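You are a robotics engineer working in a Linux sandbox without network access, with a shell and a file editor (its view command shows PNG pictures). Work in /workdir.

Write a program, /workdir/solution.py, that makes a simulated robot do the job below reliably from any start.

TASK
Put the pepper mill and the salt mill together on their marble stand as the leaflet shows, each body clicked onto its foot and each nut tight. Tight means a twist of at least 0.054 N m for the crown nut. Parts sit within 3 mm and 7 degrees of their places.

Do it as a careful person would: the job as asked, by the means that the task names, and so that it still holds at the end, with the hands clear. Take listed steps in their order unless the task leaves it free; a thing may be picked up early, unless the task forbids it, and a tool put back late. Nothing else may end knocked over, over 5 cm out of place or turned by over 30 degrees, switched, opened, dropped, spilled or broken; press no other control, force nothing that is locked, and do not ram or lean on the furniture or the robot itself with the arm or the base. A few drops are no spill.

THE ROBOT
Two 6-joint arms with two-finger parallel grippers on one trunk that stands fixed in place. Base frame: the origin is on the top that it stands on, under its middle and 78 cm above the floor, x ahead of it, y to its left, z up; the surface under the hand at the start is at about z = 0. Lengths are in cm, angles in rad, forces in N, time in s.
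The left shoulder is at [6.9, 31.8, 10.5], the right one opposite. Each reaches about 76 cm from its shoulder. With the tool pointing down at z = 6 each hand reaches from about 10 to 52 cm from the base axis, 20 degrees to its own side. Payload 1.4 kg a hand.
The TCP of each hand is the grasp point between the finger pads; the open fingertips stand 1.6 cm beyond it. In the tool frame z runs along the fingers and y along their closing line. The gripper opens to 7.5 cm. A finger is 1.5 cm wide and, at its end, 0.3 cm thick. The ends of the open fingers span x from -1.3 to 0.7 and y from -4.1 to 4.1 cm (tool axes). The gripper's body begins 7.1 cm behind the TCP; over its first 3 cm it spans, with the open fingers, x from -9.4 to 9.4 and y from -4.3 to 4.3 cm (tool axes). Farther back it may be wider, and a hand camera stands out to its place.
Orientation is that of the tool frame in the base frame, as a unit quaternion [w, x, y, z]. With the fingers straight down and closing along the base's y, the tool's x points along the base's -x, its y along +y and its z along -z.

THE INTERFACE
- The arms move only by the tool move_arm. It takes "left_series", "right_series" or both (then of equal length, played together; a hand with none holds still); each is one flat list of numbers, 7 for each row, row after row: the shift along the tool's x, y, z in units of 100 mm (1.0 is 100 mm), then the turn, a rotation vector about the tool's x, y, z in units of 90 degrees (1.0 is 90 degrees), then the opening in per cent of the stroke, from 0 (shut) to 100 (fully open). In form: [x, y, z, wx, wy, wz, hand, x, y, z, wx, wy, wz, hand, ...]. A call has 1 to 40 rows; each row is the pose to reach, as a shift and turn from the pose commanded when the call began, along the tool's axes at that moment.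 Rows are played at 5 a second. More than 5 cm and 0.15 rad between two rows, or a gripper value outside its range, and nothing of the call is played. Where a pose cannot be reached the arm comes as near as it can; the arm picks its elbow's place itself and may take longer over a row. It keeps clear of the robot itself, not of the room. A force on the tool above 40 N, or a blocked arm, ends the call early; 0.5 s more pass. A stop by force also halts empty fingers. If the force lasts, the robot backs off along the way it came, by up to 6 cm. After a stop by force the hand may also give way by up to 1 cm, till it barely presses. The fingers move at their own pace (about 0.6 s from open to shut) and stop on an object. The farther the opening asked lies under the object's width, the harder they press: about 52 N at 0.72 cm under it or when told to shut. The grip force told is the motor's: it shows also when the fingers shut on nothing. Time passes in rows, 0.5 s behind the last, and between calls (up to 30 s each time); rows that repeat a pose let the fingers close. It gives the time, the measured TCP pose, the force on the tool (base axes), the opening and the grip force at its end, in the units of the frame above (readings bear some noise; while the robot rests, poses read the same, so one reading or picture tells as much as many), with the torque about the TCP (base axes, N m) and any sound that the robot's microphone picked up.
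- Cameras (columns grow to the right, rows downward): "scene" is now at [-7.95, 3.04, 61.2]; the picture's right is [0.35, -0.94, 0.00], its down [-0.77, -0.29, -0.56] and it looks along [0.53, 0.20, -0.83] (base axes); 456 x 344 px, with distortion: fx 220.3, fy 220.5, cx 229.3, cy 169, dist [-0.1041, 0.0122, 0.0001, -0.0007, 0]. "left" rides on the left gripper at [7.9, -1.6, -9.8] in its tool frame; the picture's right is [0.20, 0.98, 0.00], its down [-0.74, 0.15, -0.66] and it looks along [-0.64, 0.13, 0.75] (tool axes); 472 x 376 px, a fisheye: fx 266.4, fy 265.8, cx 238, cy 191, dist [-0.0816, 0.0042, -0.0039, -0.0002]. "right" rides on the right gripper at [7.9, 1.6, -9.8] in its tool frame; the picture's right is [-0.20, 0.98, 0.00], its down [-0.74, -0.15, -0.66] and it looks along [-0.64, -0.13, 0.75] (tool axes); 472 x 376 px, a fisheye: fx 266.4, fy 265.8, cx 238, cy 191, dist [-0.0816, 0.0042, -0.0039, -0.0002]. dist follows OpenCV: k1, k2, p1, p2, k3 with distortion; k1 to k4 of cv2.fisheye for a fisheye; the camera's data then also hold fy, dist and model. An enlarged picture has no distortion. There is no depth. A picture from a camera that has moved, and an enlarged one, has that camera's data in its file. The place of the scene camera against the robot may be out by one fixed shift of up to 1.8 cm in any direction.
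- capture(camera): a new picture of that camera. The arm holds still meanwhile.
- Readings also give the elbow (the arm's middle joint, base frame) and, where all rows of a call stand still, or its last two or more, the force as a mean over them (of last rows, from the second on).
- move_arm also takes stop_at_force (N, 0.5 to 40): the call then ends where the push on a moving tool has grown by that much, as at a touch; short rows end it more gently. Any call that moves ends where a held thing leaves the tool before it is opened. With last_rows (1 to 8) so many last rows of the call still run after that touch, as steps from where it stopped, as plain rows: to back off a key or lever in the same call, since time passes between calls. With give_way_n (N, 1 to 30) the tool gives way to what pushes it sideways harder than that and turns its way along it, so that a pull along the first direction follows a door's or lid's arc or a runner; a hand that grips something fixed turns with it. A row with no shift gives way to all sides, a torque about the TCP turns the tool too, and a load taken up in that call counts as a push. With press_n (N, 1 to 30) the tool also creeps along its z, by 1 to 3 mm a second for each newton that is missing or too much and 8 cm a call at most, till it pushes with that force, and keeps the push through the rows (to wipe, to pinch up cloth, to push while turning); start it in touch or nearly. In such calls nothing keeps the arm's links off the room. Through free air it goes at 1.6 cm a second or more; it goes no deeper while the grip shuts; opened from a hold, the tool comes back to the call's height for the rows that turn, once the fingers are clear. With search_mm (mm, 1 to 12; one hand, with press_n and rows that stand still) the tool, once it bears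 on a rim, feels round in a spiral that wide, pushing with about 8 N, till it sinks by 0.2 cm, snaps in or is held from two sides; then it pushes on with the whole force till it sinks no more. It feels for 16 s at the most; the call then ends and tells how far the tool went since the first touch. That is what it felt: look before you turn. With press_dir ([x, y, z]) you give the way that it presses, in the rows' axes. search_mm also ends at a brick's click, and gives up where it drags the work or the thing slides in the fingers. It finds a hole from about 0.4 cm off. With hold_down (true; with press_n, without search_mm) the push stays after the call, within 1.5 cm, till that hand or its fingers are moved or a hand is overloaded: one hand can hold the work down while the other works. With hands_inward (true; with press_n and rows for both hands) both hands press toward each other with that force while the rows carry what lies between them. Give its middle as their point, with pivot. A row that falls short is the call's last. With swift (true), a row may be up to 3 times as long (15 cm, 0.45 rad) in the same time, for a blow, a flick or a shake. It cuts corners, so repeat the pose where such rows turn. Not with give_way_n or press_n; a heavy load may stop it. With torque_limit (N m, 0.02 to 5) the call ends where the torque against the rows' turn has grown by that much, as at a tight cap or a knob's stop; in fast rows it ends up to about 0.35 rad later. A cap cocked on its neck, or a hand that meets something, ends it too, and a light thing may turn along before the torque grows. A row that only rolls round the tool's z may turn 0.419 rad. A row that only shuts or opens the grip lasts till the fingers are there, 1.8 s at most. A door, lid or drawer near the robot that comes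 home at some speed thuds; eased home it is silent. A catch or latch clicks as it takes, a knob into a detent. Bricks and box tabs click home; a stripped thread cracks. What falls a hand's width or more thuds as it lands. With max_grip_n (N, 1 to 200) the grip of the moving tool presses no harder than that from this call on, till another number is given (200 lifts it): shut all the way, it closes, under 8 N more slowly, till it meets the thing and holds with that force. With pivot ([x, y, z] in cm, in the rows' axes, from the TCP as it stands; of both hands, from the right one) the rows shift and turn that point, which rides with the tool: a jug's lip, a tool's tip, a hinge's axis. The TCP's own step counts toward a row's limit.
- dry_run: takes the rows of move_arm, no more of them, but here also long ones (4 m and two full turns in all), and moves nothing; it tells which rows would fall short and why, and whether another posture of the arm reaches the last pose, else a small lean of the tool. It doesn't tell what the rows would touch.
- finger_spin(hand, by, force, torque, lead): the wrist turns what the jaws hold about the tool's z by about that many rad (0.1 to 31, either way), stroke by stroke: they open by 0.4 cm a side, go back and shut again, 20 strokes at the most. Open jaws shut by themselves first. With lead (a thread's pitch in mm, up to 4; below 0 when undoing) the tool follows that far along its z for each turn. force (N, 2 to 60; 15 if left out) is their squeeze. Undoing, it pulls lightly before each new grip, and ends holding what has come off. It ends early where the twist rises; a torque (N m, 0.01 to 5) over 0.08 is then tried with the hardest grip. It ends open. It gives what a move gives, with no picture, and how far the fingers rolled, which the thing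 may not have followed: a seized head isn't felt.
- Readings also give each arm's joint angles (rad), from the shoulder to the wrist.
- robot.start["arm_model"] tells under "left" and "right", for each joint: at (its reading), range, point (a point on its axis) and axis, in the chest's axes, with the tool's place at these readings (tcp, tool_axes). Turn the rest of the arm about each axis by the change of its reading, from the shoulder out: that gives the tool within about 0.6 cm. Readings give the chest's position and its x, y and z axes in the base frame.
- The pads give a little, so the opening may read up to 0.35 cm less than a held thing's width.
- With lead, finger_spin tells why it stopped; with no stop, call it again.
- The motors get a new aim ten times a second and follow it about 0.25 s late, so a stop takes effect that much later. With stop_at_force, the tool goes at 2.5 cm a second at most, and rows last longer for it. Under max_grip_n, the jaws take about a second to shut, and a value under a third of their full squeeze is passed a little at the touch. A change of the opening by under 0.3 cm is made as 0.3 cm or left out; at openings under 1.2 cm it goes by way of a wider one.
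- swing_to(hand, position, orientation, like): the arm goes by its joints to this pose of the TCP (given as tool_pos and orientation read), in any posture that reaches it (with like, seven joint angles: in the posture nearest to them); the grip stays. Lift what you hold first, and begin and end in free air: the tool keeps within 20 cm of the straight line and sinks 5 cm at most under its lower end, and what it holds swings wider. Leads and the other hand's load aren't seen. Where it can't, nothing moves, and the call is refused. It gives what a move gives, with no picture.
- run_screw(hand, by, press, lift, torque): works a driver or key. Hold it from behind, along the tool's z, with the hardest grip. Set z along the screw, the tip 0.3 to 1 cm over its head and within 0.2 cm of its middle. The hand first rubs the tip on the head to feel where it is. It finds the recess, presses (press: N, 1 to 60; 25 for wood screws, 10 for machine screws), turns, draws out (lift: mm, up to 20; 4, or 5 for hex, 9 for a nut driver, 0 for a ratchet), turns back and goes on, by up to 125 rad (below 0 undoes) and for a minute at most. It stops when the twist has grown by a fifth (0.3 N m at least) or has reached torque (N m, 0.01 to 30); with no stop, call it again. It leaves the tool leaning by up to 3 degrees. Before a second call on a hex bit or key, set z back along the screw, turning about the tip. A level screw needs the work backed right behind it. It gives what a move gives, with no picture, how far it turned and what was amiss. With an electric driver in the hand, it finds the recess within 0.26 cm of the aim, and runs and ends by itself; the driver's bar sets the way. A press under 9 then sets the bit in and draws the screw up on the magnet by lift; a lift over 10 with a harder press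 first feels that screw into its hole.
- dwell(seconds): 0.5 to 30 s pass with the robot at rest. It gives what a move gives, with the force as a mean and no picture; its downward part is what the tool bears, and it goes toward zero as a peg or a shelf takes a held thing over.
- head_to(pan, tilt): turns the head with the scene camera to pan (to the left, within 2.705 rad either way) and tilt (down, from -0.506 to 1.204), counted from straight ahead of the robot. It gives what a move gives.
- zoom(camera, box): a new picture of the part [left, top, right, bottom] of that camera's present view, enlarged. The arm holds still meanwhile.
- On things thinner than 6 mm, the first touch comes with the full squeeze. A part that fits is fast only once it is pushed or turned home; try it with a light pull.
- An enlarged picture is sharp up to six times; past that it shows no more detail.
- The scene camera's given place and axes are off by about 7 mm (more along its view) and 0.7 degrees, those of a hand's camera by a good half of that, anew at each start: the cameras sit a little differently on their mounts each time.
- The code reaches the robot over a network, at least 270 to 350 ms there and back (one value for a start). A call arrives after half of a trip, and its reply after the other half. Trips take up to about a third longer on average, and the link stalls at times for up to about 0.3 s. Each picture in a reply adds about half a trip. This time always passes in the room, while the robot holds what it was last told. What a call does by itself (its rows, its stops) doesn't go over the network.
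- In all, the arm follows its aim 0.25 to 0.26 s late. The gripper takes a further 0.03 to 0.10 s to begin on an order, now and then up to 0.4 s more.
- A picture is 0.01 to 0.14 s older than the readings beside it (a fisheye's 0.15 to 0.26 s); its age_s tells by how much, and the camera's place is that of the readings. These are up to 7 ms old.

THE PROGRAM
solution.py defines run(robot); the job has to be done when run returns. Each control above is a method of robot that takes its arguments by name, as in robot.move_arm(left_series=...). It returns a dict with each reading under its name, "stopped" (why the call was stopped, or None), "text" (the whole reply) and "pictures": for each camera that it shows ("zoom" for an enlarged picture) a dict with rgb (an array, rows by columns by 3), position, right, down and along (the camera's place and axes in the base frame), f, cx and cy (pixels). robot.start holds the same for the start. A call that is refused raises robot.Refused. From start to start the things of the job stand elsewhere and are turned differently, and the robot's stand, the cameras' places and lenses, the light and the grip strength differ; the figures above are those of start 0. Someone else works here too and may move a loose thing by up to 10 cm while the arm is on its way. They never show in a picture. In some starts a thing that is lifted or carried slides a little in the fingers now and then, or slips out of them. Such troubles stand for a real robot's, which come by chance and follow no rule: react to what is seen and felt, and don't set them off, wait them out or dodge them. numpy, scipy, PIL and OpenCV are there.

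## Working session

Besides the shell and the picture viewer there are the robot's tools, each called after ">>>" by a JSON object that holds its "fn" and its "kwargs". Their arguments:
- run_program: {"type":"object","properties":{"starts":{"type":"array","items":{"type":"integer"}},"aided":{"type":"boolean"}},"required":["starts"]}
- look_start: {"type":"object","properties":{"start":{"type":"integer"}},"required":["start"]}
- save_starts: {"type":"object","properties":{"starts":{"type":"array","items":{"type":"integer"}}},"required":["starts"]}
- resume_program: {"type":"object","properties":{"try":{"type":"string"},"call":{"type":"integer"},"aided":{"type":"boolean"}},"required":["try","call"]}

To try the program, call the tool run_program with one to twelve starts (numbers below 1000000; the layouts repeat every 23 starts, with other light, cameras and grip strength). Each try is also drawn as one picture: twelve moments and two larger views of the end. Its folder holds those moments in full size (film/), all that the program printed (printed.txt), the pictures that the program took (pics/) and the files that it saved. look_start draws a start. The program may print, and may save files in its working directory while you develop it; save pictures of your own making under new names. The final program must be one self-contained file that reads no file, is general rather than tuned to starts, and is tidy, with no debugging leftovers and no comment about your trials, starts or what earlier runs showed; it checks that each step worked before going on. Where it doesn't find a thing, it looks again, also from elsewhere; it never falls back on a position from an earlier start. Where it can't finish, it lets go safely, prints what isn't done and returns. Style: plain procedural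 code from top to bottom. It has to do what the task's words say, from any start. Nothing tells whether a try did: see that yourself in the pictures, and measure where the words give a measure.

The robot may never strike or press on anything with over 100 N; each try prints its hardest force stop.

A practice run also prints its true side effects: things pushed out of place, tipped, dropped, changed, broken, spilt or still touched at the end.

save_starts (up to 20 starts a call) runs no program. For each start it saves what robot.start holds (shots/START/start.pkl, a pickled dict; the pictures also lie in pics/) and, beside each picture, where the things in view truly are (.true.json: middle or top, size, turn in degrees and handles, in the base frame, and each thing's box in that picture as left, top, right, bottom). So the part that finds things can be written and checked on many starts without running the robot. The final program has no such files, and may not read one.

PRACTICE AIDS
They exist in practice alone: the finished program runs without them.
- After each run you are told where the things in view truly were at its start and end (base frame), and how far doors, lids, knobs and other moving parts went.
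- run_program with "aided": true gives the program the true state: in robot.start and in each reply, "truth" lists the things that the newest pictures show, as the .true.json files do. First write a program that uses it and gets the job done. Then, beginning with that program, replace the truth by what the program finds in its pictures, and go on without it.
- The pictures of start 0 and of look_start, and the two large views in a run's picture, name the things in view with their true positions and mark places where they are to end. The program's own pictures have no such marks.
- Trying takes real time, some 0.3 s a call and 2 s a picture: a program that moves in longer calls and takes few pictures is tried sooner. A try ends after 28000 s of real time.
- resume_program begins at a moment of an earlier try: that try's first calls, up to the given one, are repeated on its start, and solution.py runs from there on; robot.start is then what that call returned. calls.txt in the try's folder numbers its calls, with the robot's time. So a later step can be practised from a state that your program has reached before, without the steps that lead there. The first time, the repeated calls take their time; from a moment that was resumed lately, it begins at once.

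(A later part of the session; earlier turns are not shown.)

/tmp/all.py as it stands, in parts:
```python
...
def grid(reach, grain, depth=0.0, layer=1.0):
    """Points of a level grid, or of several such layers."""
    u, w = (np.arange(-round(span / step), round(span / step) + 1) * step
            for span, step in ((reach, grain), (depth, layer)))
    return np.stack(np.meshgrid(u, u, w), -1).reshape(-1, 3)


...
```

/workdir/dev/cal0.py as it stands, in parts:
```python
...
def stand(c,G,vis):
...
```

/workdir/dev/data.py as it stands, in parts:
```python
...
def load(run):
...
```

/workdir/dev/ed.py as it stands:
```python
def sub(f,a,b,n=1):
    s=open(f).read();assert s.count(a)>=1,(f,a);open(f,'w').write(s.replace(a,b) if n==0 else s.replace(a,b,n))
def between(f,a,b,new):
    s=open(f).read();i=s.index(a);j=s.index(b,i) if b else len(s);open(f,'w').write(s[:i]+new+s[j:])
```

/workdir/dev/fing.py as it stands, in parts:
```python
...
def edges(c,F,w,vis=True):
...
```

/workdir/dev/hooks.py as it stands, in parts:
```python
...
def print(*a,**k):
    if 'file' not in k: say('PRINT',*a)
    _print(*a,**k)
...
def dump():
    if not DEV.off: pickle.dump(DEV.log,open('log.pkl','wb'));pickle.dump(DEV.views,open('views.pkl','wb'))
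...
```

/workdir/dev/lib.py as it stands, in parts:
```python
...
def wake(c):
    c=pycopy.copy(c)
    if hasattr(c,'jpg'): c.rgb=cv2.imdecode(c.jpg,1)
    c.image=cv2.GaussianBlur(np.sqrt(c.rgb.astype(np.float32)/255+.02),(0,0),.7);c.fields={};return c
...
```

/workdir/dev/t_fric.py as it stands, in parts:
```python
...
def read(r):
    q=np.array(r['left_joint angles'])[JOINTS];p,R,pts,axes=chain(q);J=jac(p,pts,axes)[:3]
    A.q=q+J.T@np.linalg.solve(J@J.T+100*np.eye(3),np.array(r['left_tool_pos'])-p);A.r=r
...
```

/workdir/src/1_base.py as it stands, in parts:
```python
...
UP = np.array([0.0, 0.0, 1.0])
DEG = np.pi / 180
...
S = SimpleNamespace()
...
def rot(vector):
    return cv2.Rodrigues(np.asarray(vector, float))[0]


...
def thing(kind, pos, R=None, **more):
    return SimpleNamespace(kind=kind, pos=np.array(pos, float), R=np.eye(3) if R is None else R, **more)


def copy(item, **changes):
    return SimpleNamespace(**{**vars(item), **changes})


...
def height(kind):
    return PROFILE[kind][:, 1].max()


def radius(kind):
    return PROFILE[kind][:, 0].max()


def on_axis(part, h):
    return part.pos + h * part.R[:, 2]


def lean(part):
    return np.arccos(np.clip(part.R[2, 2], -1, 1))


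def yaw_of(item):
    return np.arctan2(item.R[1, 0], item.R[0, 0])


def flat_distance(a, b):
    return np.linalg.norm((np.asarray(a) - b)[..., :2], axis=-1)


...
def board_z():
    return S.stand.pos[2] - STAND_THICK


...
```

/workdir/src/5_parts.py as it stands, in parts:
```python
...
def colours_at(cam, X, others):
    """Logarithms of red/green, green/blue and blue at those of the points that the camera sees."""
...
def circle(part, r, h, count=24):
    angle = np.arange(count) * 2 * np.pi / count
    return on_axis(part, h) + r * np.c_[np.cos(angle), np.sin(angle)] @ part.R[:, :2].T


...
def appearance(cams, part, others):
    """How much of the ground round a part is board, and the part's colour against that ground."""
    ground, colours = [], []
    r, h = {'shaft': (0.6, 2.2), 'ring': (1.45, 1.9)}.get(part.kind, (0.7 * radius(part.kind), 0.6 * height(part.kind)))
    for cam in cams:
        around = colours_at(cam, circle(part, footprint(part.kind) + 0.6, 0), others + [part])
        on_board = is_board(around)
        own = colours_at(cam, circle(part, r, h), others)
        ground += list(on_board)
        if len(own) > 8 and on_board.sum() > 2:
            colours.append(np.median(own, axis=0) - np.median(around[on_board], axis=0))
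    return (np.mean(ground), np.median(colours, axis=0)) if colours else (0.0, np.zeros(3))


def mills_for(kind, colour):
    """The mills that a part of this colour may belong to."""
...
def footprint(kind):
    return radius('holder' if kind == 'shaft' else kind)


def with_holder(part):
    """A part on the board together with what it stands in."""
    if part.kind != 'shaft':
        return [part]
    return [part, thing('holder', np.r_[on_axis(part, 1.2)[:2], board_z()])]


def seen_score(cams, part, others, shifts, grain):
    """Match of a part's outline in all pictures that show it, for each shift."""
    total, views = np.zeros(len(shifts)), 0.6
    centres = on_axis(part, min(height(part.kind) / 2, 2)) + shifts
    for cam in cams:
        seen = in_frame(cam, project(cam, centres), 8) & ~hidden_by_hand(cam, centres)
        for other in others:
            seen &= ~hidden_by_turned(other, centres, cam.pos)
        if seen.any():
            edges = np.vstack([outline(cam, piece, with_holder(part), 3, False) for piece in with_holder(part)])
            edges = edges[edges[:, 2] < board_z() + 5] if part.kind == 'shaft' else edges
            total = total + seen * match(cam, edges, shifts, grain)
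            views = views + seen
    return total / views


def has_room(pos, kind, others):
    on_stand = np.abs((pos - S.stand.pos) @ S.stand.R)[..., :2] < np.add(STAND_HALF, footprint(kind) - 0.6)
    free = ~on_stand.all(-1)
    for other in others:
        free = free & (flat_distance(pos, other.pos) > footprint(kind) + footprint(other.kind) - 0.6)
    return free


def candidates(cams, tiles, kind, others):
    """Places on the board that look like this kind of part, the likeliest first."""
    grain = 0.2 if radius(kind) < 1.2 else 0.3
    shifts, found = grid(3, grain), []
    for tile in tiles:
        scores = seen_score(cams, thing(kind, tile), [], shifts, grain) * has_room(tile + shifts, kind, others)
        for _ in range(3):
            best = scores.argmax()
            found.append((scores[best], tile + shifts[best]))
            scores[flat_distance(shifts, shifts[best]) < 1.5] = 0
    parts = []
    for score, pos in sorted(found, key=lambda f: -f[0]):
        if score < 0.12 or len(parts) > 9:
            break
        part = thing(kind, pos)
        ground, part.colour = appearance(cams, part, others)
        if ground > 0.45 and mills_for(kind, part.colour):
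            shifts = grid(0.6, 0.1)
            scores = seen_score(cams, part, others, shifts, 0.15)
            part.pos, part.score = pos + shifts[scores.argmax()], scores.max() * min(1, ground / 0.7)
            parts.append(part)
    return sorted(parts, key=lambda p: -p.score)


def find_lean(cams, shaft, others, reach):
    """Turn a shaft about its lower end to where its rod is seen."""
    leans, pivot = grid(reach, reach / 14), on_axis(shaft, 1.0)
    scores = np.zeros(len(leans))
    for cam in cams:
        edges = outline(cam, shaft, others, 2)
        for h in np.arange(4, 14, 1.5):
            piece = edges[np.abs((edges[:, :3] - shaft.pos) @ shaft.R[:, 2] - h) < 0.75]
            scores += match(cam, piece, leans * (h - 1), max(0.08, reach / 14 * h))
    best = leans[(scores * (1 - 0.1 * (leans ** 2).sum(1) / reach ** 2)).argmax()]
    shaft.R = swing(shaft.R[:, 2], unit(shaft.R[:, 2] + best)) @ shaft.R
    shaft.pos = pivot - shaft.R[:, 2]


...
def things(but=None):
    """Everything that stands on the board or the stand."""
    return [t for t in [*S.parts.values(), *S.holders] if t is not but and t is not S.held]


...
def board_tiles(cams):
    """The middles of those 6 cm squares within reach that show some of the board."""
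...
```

View /workdir/runs/026_start57/film.png

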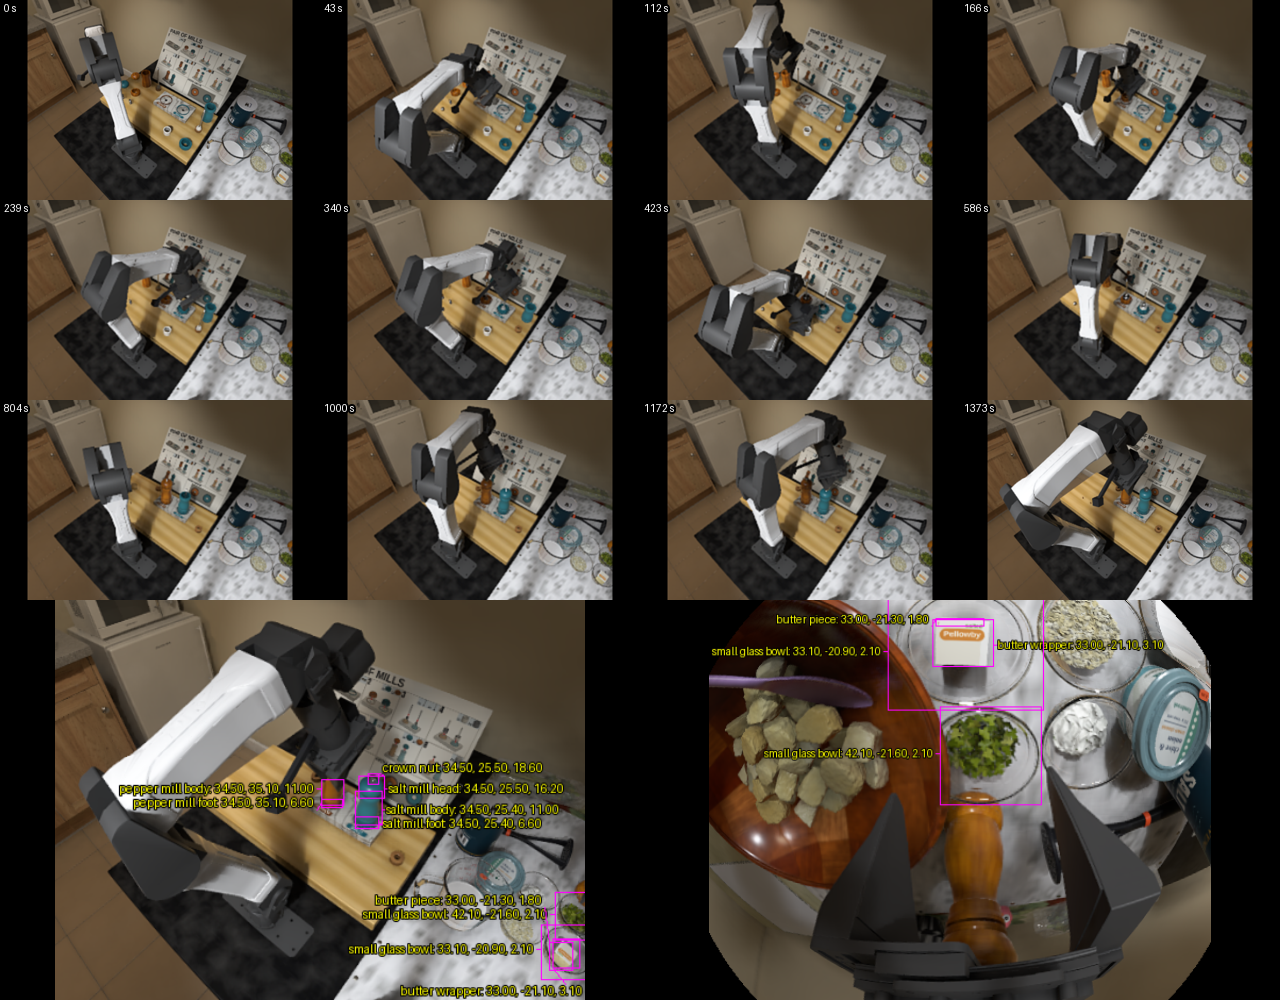

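```bash
cd /workdir && for f in $(grep -l "slipped out\|row 11 (left" runs/02[246]_start*/trace.txt); do echo == $f; grep -B5 -A5 -m1 "STOPPED" $f | cut -c1-230; done; cat dev/lg.py
```

```text
== runs/022_start6/trace.txt
[152 343s] sight ring d [-0.24 -0.25  0.21] z 0.21 s 0.92 off [-0.21 -0.2  -2.11] | E[-0.02 -0.01  0.21] y-90 t0 L-2.0
[154 345s] sight ring d [ 0.21 -0.12  0.06] z 0.27 s 0.9 off [ 0.13 -0.07 -0.01] | E[ 0.19 -0.13  0.27] y-90 t0 L-2.0
[155 350s] trim [ 0.13 -0.07] -> [-0.07 -0.04] 1
[157 354s] == picked the pepper ring 3.08 heading 125
[157 354s] fit heading -28
[158 358s] STOPPED move_arm stopped in row 11 (left hand): the held thing left the tool; the commanded pose is now the measured one
[158 358s]    TEXT heard: thud
[158 358s]    TEXT stopped in row 11 (left hand): the held thing left the tool; the commanded pose is now the measured one
[159 359s] PRINT the arm was stopped: stopped in row 11 (left hand): the held thing left the tool; the commanded pose is now the measured one; trying again
[176 385s] survey 14 pbody[ 3.9 21.4] sbody[  4.5 -15.2] shead[-4.3 29.7] phead[ 3.8 29.3] sring[-13.   -5.6] pring[-8.9 30. ] pspring[-11.2  23.5] sspring[-11.2  17.9] pnut[-16.4  23.5] snut[-16.4  17.8]
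[178 422s] sight ring d [ 1.16 -0.74 -0.09] z -0.09 s 0.43 off [ 1.37 -0.77 -2.37] | E[ 1.67 -0.56 -0.39] y-89 t90 L-2.6
== runs/024_start54/trace.txt
[309 646s] #### install pepper head
[311 655s] sight head d [-0.45 -0.08  0.24] z 0.24 s 0.96 off [-0.11 -0.22 -3.31] | E[-0.49  0.05  0.19] y-90 t0 L-2.0
[313 658s] sight head d [ 0.11 -0.14 -0.05] z 0.2 s 0.97 off [ 0.13  0.01 -0.06] | E[-0.37 -0.09  0.15] y-90 t0 L-2.0
[315 663s] == picked the pepper head 4.95 heading 3
[315 663s] fit heading -29
[316 667s] STOPPED move_arm stopped in row 6 (left hand): the held thing left the tool; the commanded pose is now the measured one
[316 667s]    TEXT stopped in row 6 (left hand): the held thing left the tool; the commanded pose is now the measured one
[317 668s] PRINT the pepper head has slipped out of the fingers; trying again
[336 698s] survey 14 shead[-4.3 29.4] phead[ 5.3 31. ] pnut[-16.3  23.6] snut[-16.3  18.1]
[338 710s] sight head d [-0.31 -0.39  0.16] z 0.16 s 0.97 off [-0.24 -0.39 -3.86] | E[-0.26 -0.15  0.11] y-91 t0 L-2.0
[340 713s] sight head d [-0.06 -0.03 -0.03] z 0.13 s 0.92 off [ 0.11  0.14 -0.01] | E[-0.32 -0.18  0.08] y-91 t0 L-2.0
== runs/026_start62/trace.txt
[313 673s] watch body d [-0.08 -0.05  0.  ] L 1.3 off [-0.08 -0.05] lean [-0.4  0. ] tip  s 0.9 0.49 [0.9, 1.0] | E[-0.01 -0.04  0.  ] y-102 t0 L1.3
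[313 673s] #### install pepper head
[315 683s] sight head d [ 0.28 -0.06  0.15] z 0.15 s 0.99 off [ 0.37 -0.05 -3.95] | E[ 0.05 -0.22  0.1 ] y-90 t0 L-2.0
[317 686s] sight head d [-0.02  0.02  0.01] z 0.15 s 0.97 off [ 0.09  0.   -0.27] | E[ 0.03 -0.2   0.1 ] y-90 t0 L-2.0
[318 689s] dip 0.27 -0.04
[320 694s] STOPPED move_arm stopped in row 6 (left hand): the held thing left the tool; the commanded pose is now the measured one
[320 694s]    TEXT stopped in row 6 (left hand): the held thing left the tool; the commanded pose is now the measured one
[321 694s] == picked the pepper head 0.07 heading 5
[321 694s] PRINT the pepper head has slipped out of the fingers; trying again
[340 727s] survey 14 shead[-5.1 29. ] phead[ 3.4 28.7] pnut[-16.4  23.3] snut[-16.3  17.7]
[342 742s] sight head d [0.57 0.11 0.18] z 0.18 s 1.0 off [ 0.57  0.05 -3.98] | E[ 0.14 -0.16  0.13] y-90 t0 L-2.0
"""lg.py RUN FROM TO : calls"""
from lib import *
run=sys.argv[1];L=pickle.load(open(glob.glob('/workdir/runs/'+(run if 'start' in run else '022_start'+run))[0]+'/log.pkl','rb'))
for i in range(int(sys.argv[2]),min(len(L),int(sys.argv[3])+1)):
    n,k,r=L[i]
    if isinstance(r,str): print(i,n,'REFUSED',r);continue
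    if n=='zoom': print(i,'zoom',k['camera']);continue
    print(i,n,len(k.get('left_series',[]))//7,{a:b for a,b in k.items() if a!='left_series'},'t',r['time_s'],r['left_tool_pos'],r['left_joint angles'],'F',r['left_wrist_force'],'w',r['left_gripper_width'],r['left_grip_force'],[l for l in r['text'].split('\n') if not l.startswith(('time_s','left','right','chest','head pan'))])
```

```bash
cd /workdir && cat dev/ed.py && cp -r src old/src_026 && python3 - <<'E'
exec(open('dev/ed.py').read())
f='src/1_base.py'
sub(f,'''def yaw_of(item):''','''def lying(part):
    return lean(part) > 60 * DEG


def core(part):
    """The middle of a part; of a long one, the middle of its lower end."""
    return on_axis(part, min(height(part.kind) / 2, 2))


def turned_about(part, pivot, turn):
    return copy(part, pos=pivot + rot(turn) @ (part.pos - pivot), R=rot(turn) @ part.R)


def yaw_of(item):''')
f='src/5_parts.py'
sub(f,'''    r, h = {'shaft': (0.6, 2.2), 'ring': (1.45, 1.9)}.get(part.kind, (0.7 * radius(part.kind), 0.6 * height(part.kind)))
    for cam in cams:
        around = colours_at(cam, circle(part, footprint(part.kind) + 0.6, 0), others + [part])
''','''    r, h = {'shaft': (0.6, 2.2), 'ring': (1.45, 1.9)}.get(part.kind, (0.7 * radius(part.kind), 0.6 * height(part.kind)))
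    below = thing('place', np.r_[core(part)[:2], board_z()])
    for cam in cams:
        around = colours_at(cam, circle(below, footprint(part.kind) + 0.6, 0), others + [part])
''')
sub(f,'''    if part.kind != 'shaft':
        return [part]
    return [part, thing('holder\'''','''    if part.kind != 'shaft' or lying(part):
        return [part]
    return [part, thing('holder\'''')
sub(f,'''    centres = on_axis(part, min(height(part.kind) / 2, 2)) + shifts
''','''    centres = core(part) + shifts
''')
sub(f,'''            edges = edges[edges[:, 2] < board_z() + 5] if part.kind == 'shaft' else edges
''','''            edges = edges[(edges[:, :3] - part.pos) @ part.R[:, 2] < 5] if part.kind == 'shaft' else edges
''')
between(f,'def candidates(','def find_lean(','''def on_its_side(kind, place, yaw):
    part = thing(kind, np.zeros(3), rot(UP * yaw) @ rot([0, (94 if kind == 'shaft' else 90) * DEG, 0]))
    return copy(part, pos=place + radius(kind) * UP - core(part))


def candidates(cams, tiles, kind, others, fallen):
    """Things on the board that look like this kind of part, upright or else fallen; the likeliest first."""
    grain = 0.2 if radius(kind) < 1.2 else 0.3
    shifts, found, yaws = grid(3, grain), [], np.arange(0, 360 * fallen, 15) * DEG
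    for tile in tiles:
        guesses = [thing(kind, tile)] + [on_its_side(kind, tile, yaw) for yaw in yaws]
        scores = np.array([seen_score(cams, guess, [], shifts, grain) for guess in guesses])
        scores *= has_room(tile + shifts, kind, others)
        for _ in range(3):
            which, best = np.unravel_index(scores.argmax(), scores.shape)
            found.append(copy(guesses[which], pos=guesses[which].pos + shifts[best], score=scores.max()))
            scores[:, flat_distance(shifts, shifts[best]) < 1.5] = 0
    parts = []
    for part in sorted(found, key=lambda p: -p.score):
        if part.score < 0.12 or len(parts) > 9:
            break
        ground, part.colour = appearance(cams, part, others)
        if ground > 0.45 and mills_for(kind, part.colour):
            shifts = grid(0.6, 0.1)
            scores = seen_score(cams, part, others, shifts, 0.15)
            part.pos, part.score = part.pos + shifts[scores.argmax()], scores.max() * min(1, ground / 0.7)
            parts.append(part)
    return sorted(parts, key=lambda p: -p.score)


''')
E
cat > dev/ev_fall.py <<'E'
from lib import *
import time
D=pickle.load(open('drops.pkl','rb'))
def true_axis(t):
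    return t['tilt']
for a in sys.argv[1:]:
    run,kind=a.split(':');v=D[run,kind]
    vars(S).update(pickle.loads(v.post));cams=[wake(c) for c in v.cams[:7]]
    t0=time.time();tiles=board_tiles(cams)
    T=[t for t in v.truth if kind in t['name'] and 'holder' not in t['name'] and (kind!='ring' or 'burr' in t['name'])]
    others=[t for t in things() if t.kind!=kind]
    C=candidates(cams,tiles,kind,others,True)
    print(a,len(tiles),'tiles',round(time.time()-t0),'s',[((np.array(t['centre'])-v.ts).round(1),t['tilt']) for t in T])
    ims=[]
    for c in C[:5]:
        p=(on_axis(c,height(kind)/2)-S.stand.pos)@S.stand.R+v.ts;t=min(T,key=lambda t:np.linalg.norm(p-t['centre']))
        print('   ',round(c.score,2),'lying' if lying(c) else 'up   ',round(np.arctan2(c.R[1,2],c.R[0,2])/DEG),p-v.ts,mills_for(kind,c.colour),'TRUE'+str((p-t['centre']).round(1))+str(t['tilt']) if np.linalg.norm(p-t['centre'])<(2.5 if kind=='shaft' else 1.5) else '')
    pickle.dump(C,open(f'/tmp/C_{run}_{kind}.pkl','wb'))
E
cd dev; export OMP_NUM_THREADS=1; (python3 ev_fall.py 16:spring 20:spring 23:spring 25:spring 16:ring 32:ring 27:body 28:body > /tmp/a.txt &  python3 ev_fall.py 27:nut 30:nut 31:nut 32:nut 25:shaft 26:shaft 16:shaft 30:shaft > /tmp/b.txt; wait); cat /tmp/a.txt /tmp/b.txt
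```

```text
def sub(f,a,b,n=1):
    s=open(f).read();assert s.count(a)>=1,(f,a);open(f,'w').write(s.replace(a,b) if n==0 else s.replace(a,b,n))
def between(f,a,b,new):
    s=open(f).read();i=s.index(a);j=s.index(b,i) if b else len(s);open(f,'w').write(s[:i]+new+s[j:])
16:spring 71 tiles 68 s [(array([-6.7, 18.5, -1.4]), 90), (array([-11. ,  23.5,  -0.6]), 0)]
    0.41 lying 90 [ 9.25 -3.25 -1.41] ['pepper', 'salt'] 
    0.41 lying 90 [ 9.25 -3.25 -1.41] ['pepper', 'salt'] 
    0.41 lying -90 [ 9.25 -3.25 -1.41] ['pepper', 'salt'] 
    0.41 lying 90 [ 9.43 -4.36 -1.41] ['pepper', 'salt'] 
    0.4 lying -90 [ 9.16 -2.25 -1.41] ['pepper', 'salt'] 
20:spring 69 tiles 68 s [(array([-8.9, 20.7, -1.4]), 90), (array([-11. ,  18. ,  -0.6]), 0)]
    0.35 up    0 [-11.16  18.03  -0.6 ] ['pepper', 'salt'] TRUE[-0.2  0.   0. ]0
    0.28 up    0 [-4.71 -2.69 -0.6 ] ['pepper', 'salt'] 
    0.27 up    0 [-4.72 -6.59 -0.6 ] ['pepper', 'salt'] 
    0.25 lying 0 [-8.95 20.62 -1.41] ['pepper', 'salt'] TRUE[-0.1 -0.1 -0. ]90
    0.25 lying 180 [-8.95 20.62 -1.41] ['pepper', 'salt'] TRUE[-0.1 -0.1 -0. ]90
23:spring 71 tiles 66 s [(array([-11. ,  18. ,  -0.6]), 0), (array([-4.5, 13.3, -1.4]), 90)]
    0.53 up    0 [-11.17  17.99  -0.6 ] ['pepper', 'salt'] TRUE[-0.2 -0.   0. ]0
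    0.38 lying -105 [  8.72 -12.32  -1.41] ['pepper', 'salt'] 
    0.33 lying 15 [-4.73 13.36 -1.41] ['pepper', 'salt'] TRUE[-0.2  0.1 -0. ]90
    0.33 lying 150 [-16.1   31.45  -1.41] ['pepper', 'salt'] 
    0.32 lying -90 [  8.72 -12.52  -1.41] ['pepper', 'salt'] 
25:spring 65 tiles 61 s [(array([-11. ,  23.5,  -0.6]), 0), (array([-7.6, 18.5, -1.4]), 90)]
    0.49 up    0 [-10.91  23.75  -0.6 ] ['pepper', 'salt'] TRUE[0.1 0.2 0. ]0
    0.37 lying -90 [ 9.11 -2.76 -1.41] ['pepper', 'salt'] 
    0.35 lying 105 [ 8.69  1.14 -1.41] ['pepper', 'salt'] 
    0.34 lying 90 [ 9.12 -3.56 -1.41] ['pepper', 'salt'] 
    0.34 lying -90 [ 9.01 -1.36 -1.41] ['pepper', 'salt'] 
16:ring 68 tiles 46 s [(array([-13.5,  29.5,  -0.7]), 0), (array([-6.4, -3.5, -0.4]), 90)]
    0.69 lying 180 [-6.46 -3.29 -0.4 ] ['salt'] TRUE[-0.1  0.2  0. ]90
    0.44 up    0 [-13.51  29.73  -0.7 ] ['pepper'] TRUE[-0.   0.2 -0. ]0
    0.42 lying 15 [-6.55 -3.19 -0.4 ] ['salt'] TRUE[-0.2  0.3  0. ]90
    0.31 lying 75 [  8.9  -12.35  -0.4 ] ['pepper'] 
    0.31 lying 75 [  8.9  -12.35  -0.4 ] ['pepper'] 
32:ring 71 tiles 46 s [(array([-13.5,  29.5,  -0.7]), 0), (array([-12.3,  -5.6,  -0.4]), 90)]
    0.48 lying 165 [-12.36  -5.68  -0.4 ] ['salt'] TRUE[-0.1 -0.1  0. ]90
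    0.45 up    0 [-13.79  29.31  -0.7 ] ['pepper'] TRUE[-0.3 -0.2 -0. ]0
    0.32 lying 165 [-23.36  40.85  -0.4 ] ['salt'] 
    0.3 lying 165 [-22.68  43.95  -0.4 ] ['pepper'] 
    0.28 lying -15 [-19.08  28.08  -0.4 ] ['pepper'] 
27:body 69 tiles 93 s [(array([-0.8, 17.1,  0.5]), 91), (array([  4. , -15.2,   2.1]), 0)]
    0.38 up    0 [  4.01 -14.93   2.1 ] ['salt'] TRUE[ 0.   0.3 -0. ]0
    0.29 lying -105 [-1.14 17.08  0.51] ['pepper'] TRUE[-0.3 -0.   0. ]91
    0.29 lying 75 [-1.35 16.94  0.51] ['pepper'] TRUE[-0.6 -0.2  0. ]91
    0.29 lying 75 [-1.35 16.94  0.51] ['pepper'] TRUE[-0.6 -0.2  0. ]91
    0.22 lying -15 [  5.33 -15.28   0.51] ['salt'] 
28:body 73 tiles 92 s [(array([ 4. , 21. ,  2.1]), 0), (array([ -0.6, -14.8,   0.5]), 91)]
    0.36 up    0 [ 4.09 21.18  2.1 ] ['pepper'] TRUE[ 0.1  0.2 -0. ]0
    0.36 up    0 [ 4.09 21.18  2.1 ] ['pepper'] TRUE[ 0.1  0.2 -0. ]0
    0.34 lying -90 [ -0.76 -14.6    0.51] ['salt'] TRUE[-0.2  0.2  0. ]91
    0.21 lying -120 [-3.71 30.9   0.51] ['salt'] 
    0.21 lying -120 [-3.71 30.9   0.51] ['salt'] 
27:nut 65 tiles 49 s [(array([ 0.4, 15.5, -1.1]), 90), (array([-16.2,  18. ,  -1.2]), 0)]
    0.47 up    0 [-16.29  18.1   -1.2 ] ['pepper', 'salt'] TRUE[-0.1  0.1 -0. ]0
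    0.33 lying 180 [ 8.88 28.54 -1.16] ['pepper', 'salt'] 
    0.28 lying -120 [-0.3  15.6  -1.16] ['pepper', 'salt'] TRUE[-0.7  0.1 -0.1]90
    0.25 lying 75 [  9.33 -11.96  -1.16] ['pepper', 'salt'] 
    0.24 lying -120 [ 8.32 18.95 -1.16] ['pepper', 'salt'] 
30:nut 70 tiles 51 s [(array([-16.2,  23.5,  -1.2]), 0), (array([-8.8, 15. , -1.1]), 90)]
    0.48 up    0 [-16.42  23.55  -1.2 ] ['pepper', 'salt'] TRUE[-0.2  0.  -0. ]0
    0.34 lying -135 [-9.13 14.52 -1.16] ['pepper', 'salt'] TRUE[-0.3 -0.5 -0.1]90
    0.34 lying -135 [-9.13 14.52 -1.16] ['pepper', 'salt'] TRUE[-0.3 -0.5 -0.1]90
    0.31 lying -60 [-9.03 14.42 -1.16] ['pepper', 'salt'] TRUE[-0.2 -0.6 -0.1]90
    0.31 lying -165 [-9.24 14.92 -1.16] ['pepper', 'salt'] TRUE[-0.4 -0.1 -0.1]90
31:nut 71 tiles 53 s [(array([-16.2,  23.5,  -1.2]), 0), (array([-13. ,   9.8,  -1.1]), 90)]
    0.43 up    0 [-16.39  23.64  -1.2 ] ['pepper', 'salt'] TRUE[-0.2  0.1 -0. ]0
    0.35 lying 105 [ 8.7  26.73 -1.16] ['pepper', 'salt'] 
    0.35 lying 105 [ 8.7  26.73 -1.16] ['pepper', 'salt'] 
    0.33 up    0 [-12.64  10.15  -1.2 ] ['pepper', 'salt'] TRUE[ 0.4  0.4 -0.1]90
    0.31 lying 45 [  1.97 -18.99  -1.16] ['pepper', 'salt'] 
32:nut 72 tiles 52 s [(array([-16.2,  23.5,  -1.2]), 0), (array([-7. , -4.5, -1.1]), 90)]
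    0.45 up    0 [-16.45  23.19  -1.2 ] ['pepper', 'salt'] TRUE[-0.3 -0.3 -0. ]0
    0.4 lying -105 [ 8.59 17.06 -1.16] ['pepper', 'salt'] 
    0.38 lying -90 [ 8.69 17.16 -1.16] ['pepper', 'salt'] 
    0.37 lying 135 [ 8.22 27.95 -1.16] ['pepper', 'salt'] 
    0.28 lying -105 [  9.18 -12.34  -1.16] ['pepper', 'salt'] 
25:shaft 63 tiles 67 s [(array([ 5. , 13.6,  5. ]), 0), (array([-11.1,  -6.3,  -1.3]), 94)]
    0.47 lying 90 [-10.57  -6.26  -1.22] ['salt'] TRUE[0.5 0.  0.1]94
    0.31 lying 105 [-17.6   22.43  -1.22] ['pepper'] 
    0.3 lying 90 [ 7.73 -6.48 -1.22] ['pepper'] 
    0.29 lying 105 [ 6.83 -5.15 -1.22] ['pepper'] 
    0.27 lying -15 [-10.03  31.76  -1.22] ['pepper'] 
26:shaft 71 tiles 76 s [(array([ 5. , 13.6,  5. ]), 0), (array([-11.9, -10.5,  -1.3]), 94)]
    0.37 lying 0 [ -0.72 -10.9   -1.22] ['salt'] 
    0.34 lying 75 [-13.19  27.43  -1.22] ['pepper'] 
    0.32 lying 180 [-12.   -10.89  -1.22] ['salt'] TRUE[-0.1 -0.4  0.1]94
    0.3 lying 165 [-16.83  -9.3   -1.22] ['pepper'] 
    0.28 lying 165 [-14.13  -9.4   -1.22] ['pepper'] TRUE[-2.2  1.1  0.1]94
16:shaft 70 tiles 76 s [(array([ 5. , 13.6,  5. ]), 0), (array([-6.9, -5. , -0.1]), 103)]
    0.31 lying 105 [ 6.82 -5.3  -1.22] ['pepper'] 
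    0.3 lying 105 [ 6.74 -4.49 -1.22] ['pepper'] 
    0.27 lying -105 [ 6.74 13.57 -1.22] ['salt'] 
    0.26 lying -15 [-1.86 -4.46 -1.22] ['salt'] 
    0.25 lying 15 [-6.13 33.2  -1.22] ['pepper'] 
30:shaft 66 tiles 69 s [(array([ 5.2, 16.3, -0.5]), 90), (array([ -3.8, -15.2,   5. ]), 0)]
    0.32 lying -90 [ 7.51 10.18 -1.22] ['salt'] 
    0.32 lying -90 [ 7.51 10.18 -1.22] ['salt'] 
    0.32 lying -75 [ 8.26 13.76 -1.22] ['pepper'] 
    0.32 lying -90 [ 7.42  8.98 -1.22] ['pepper'] 
    0.28 lying 60 [ 5.24 16.37 -1.22] ['pepper'] TRUE[ 0.   0.1 -0.7]90
```

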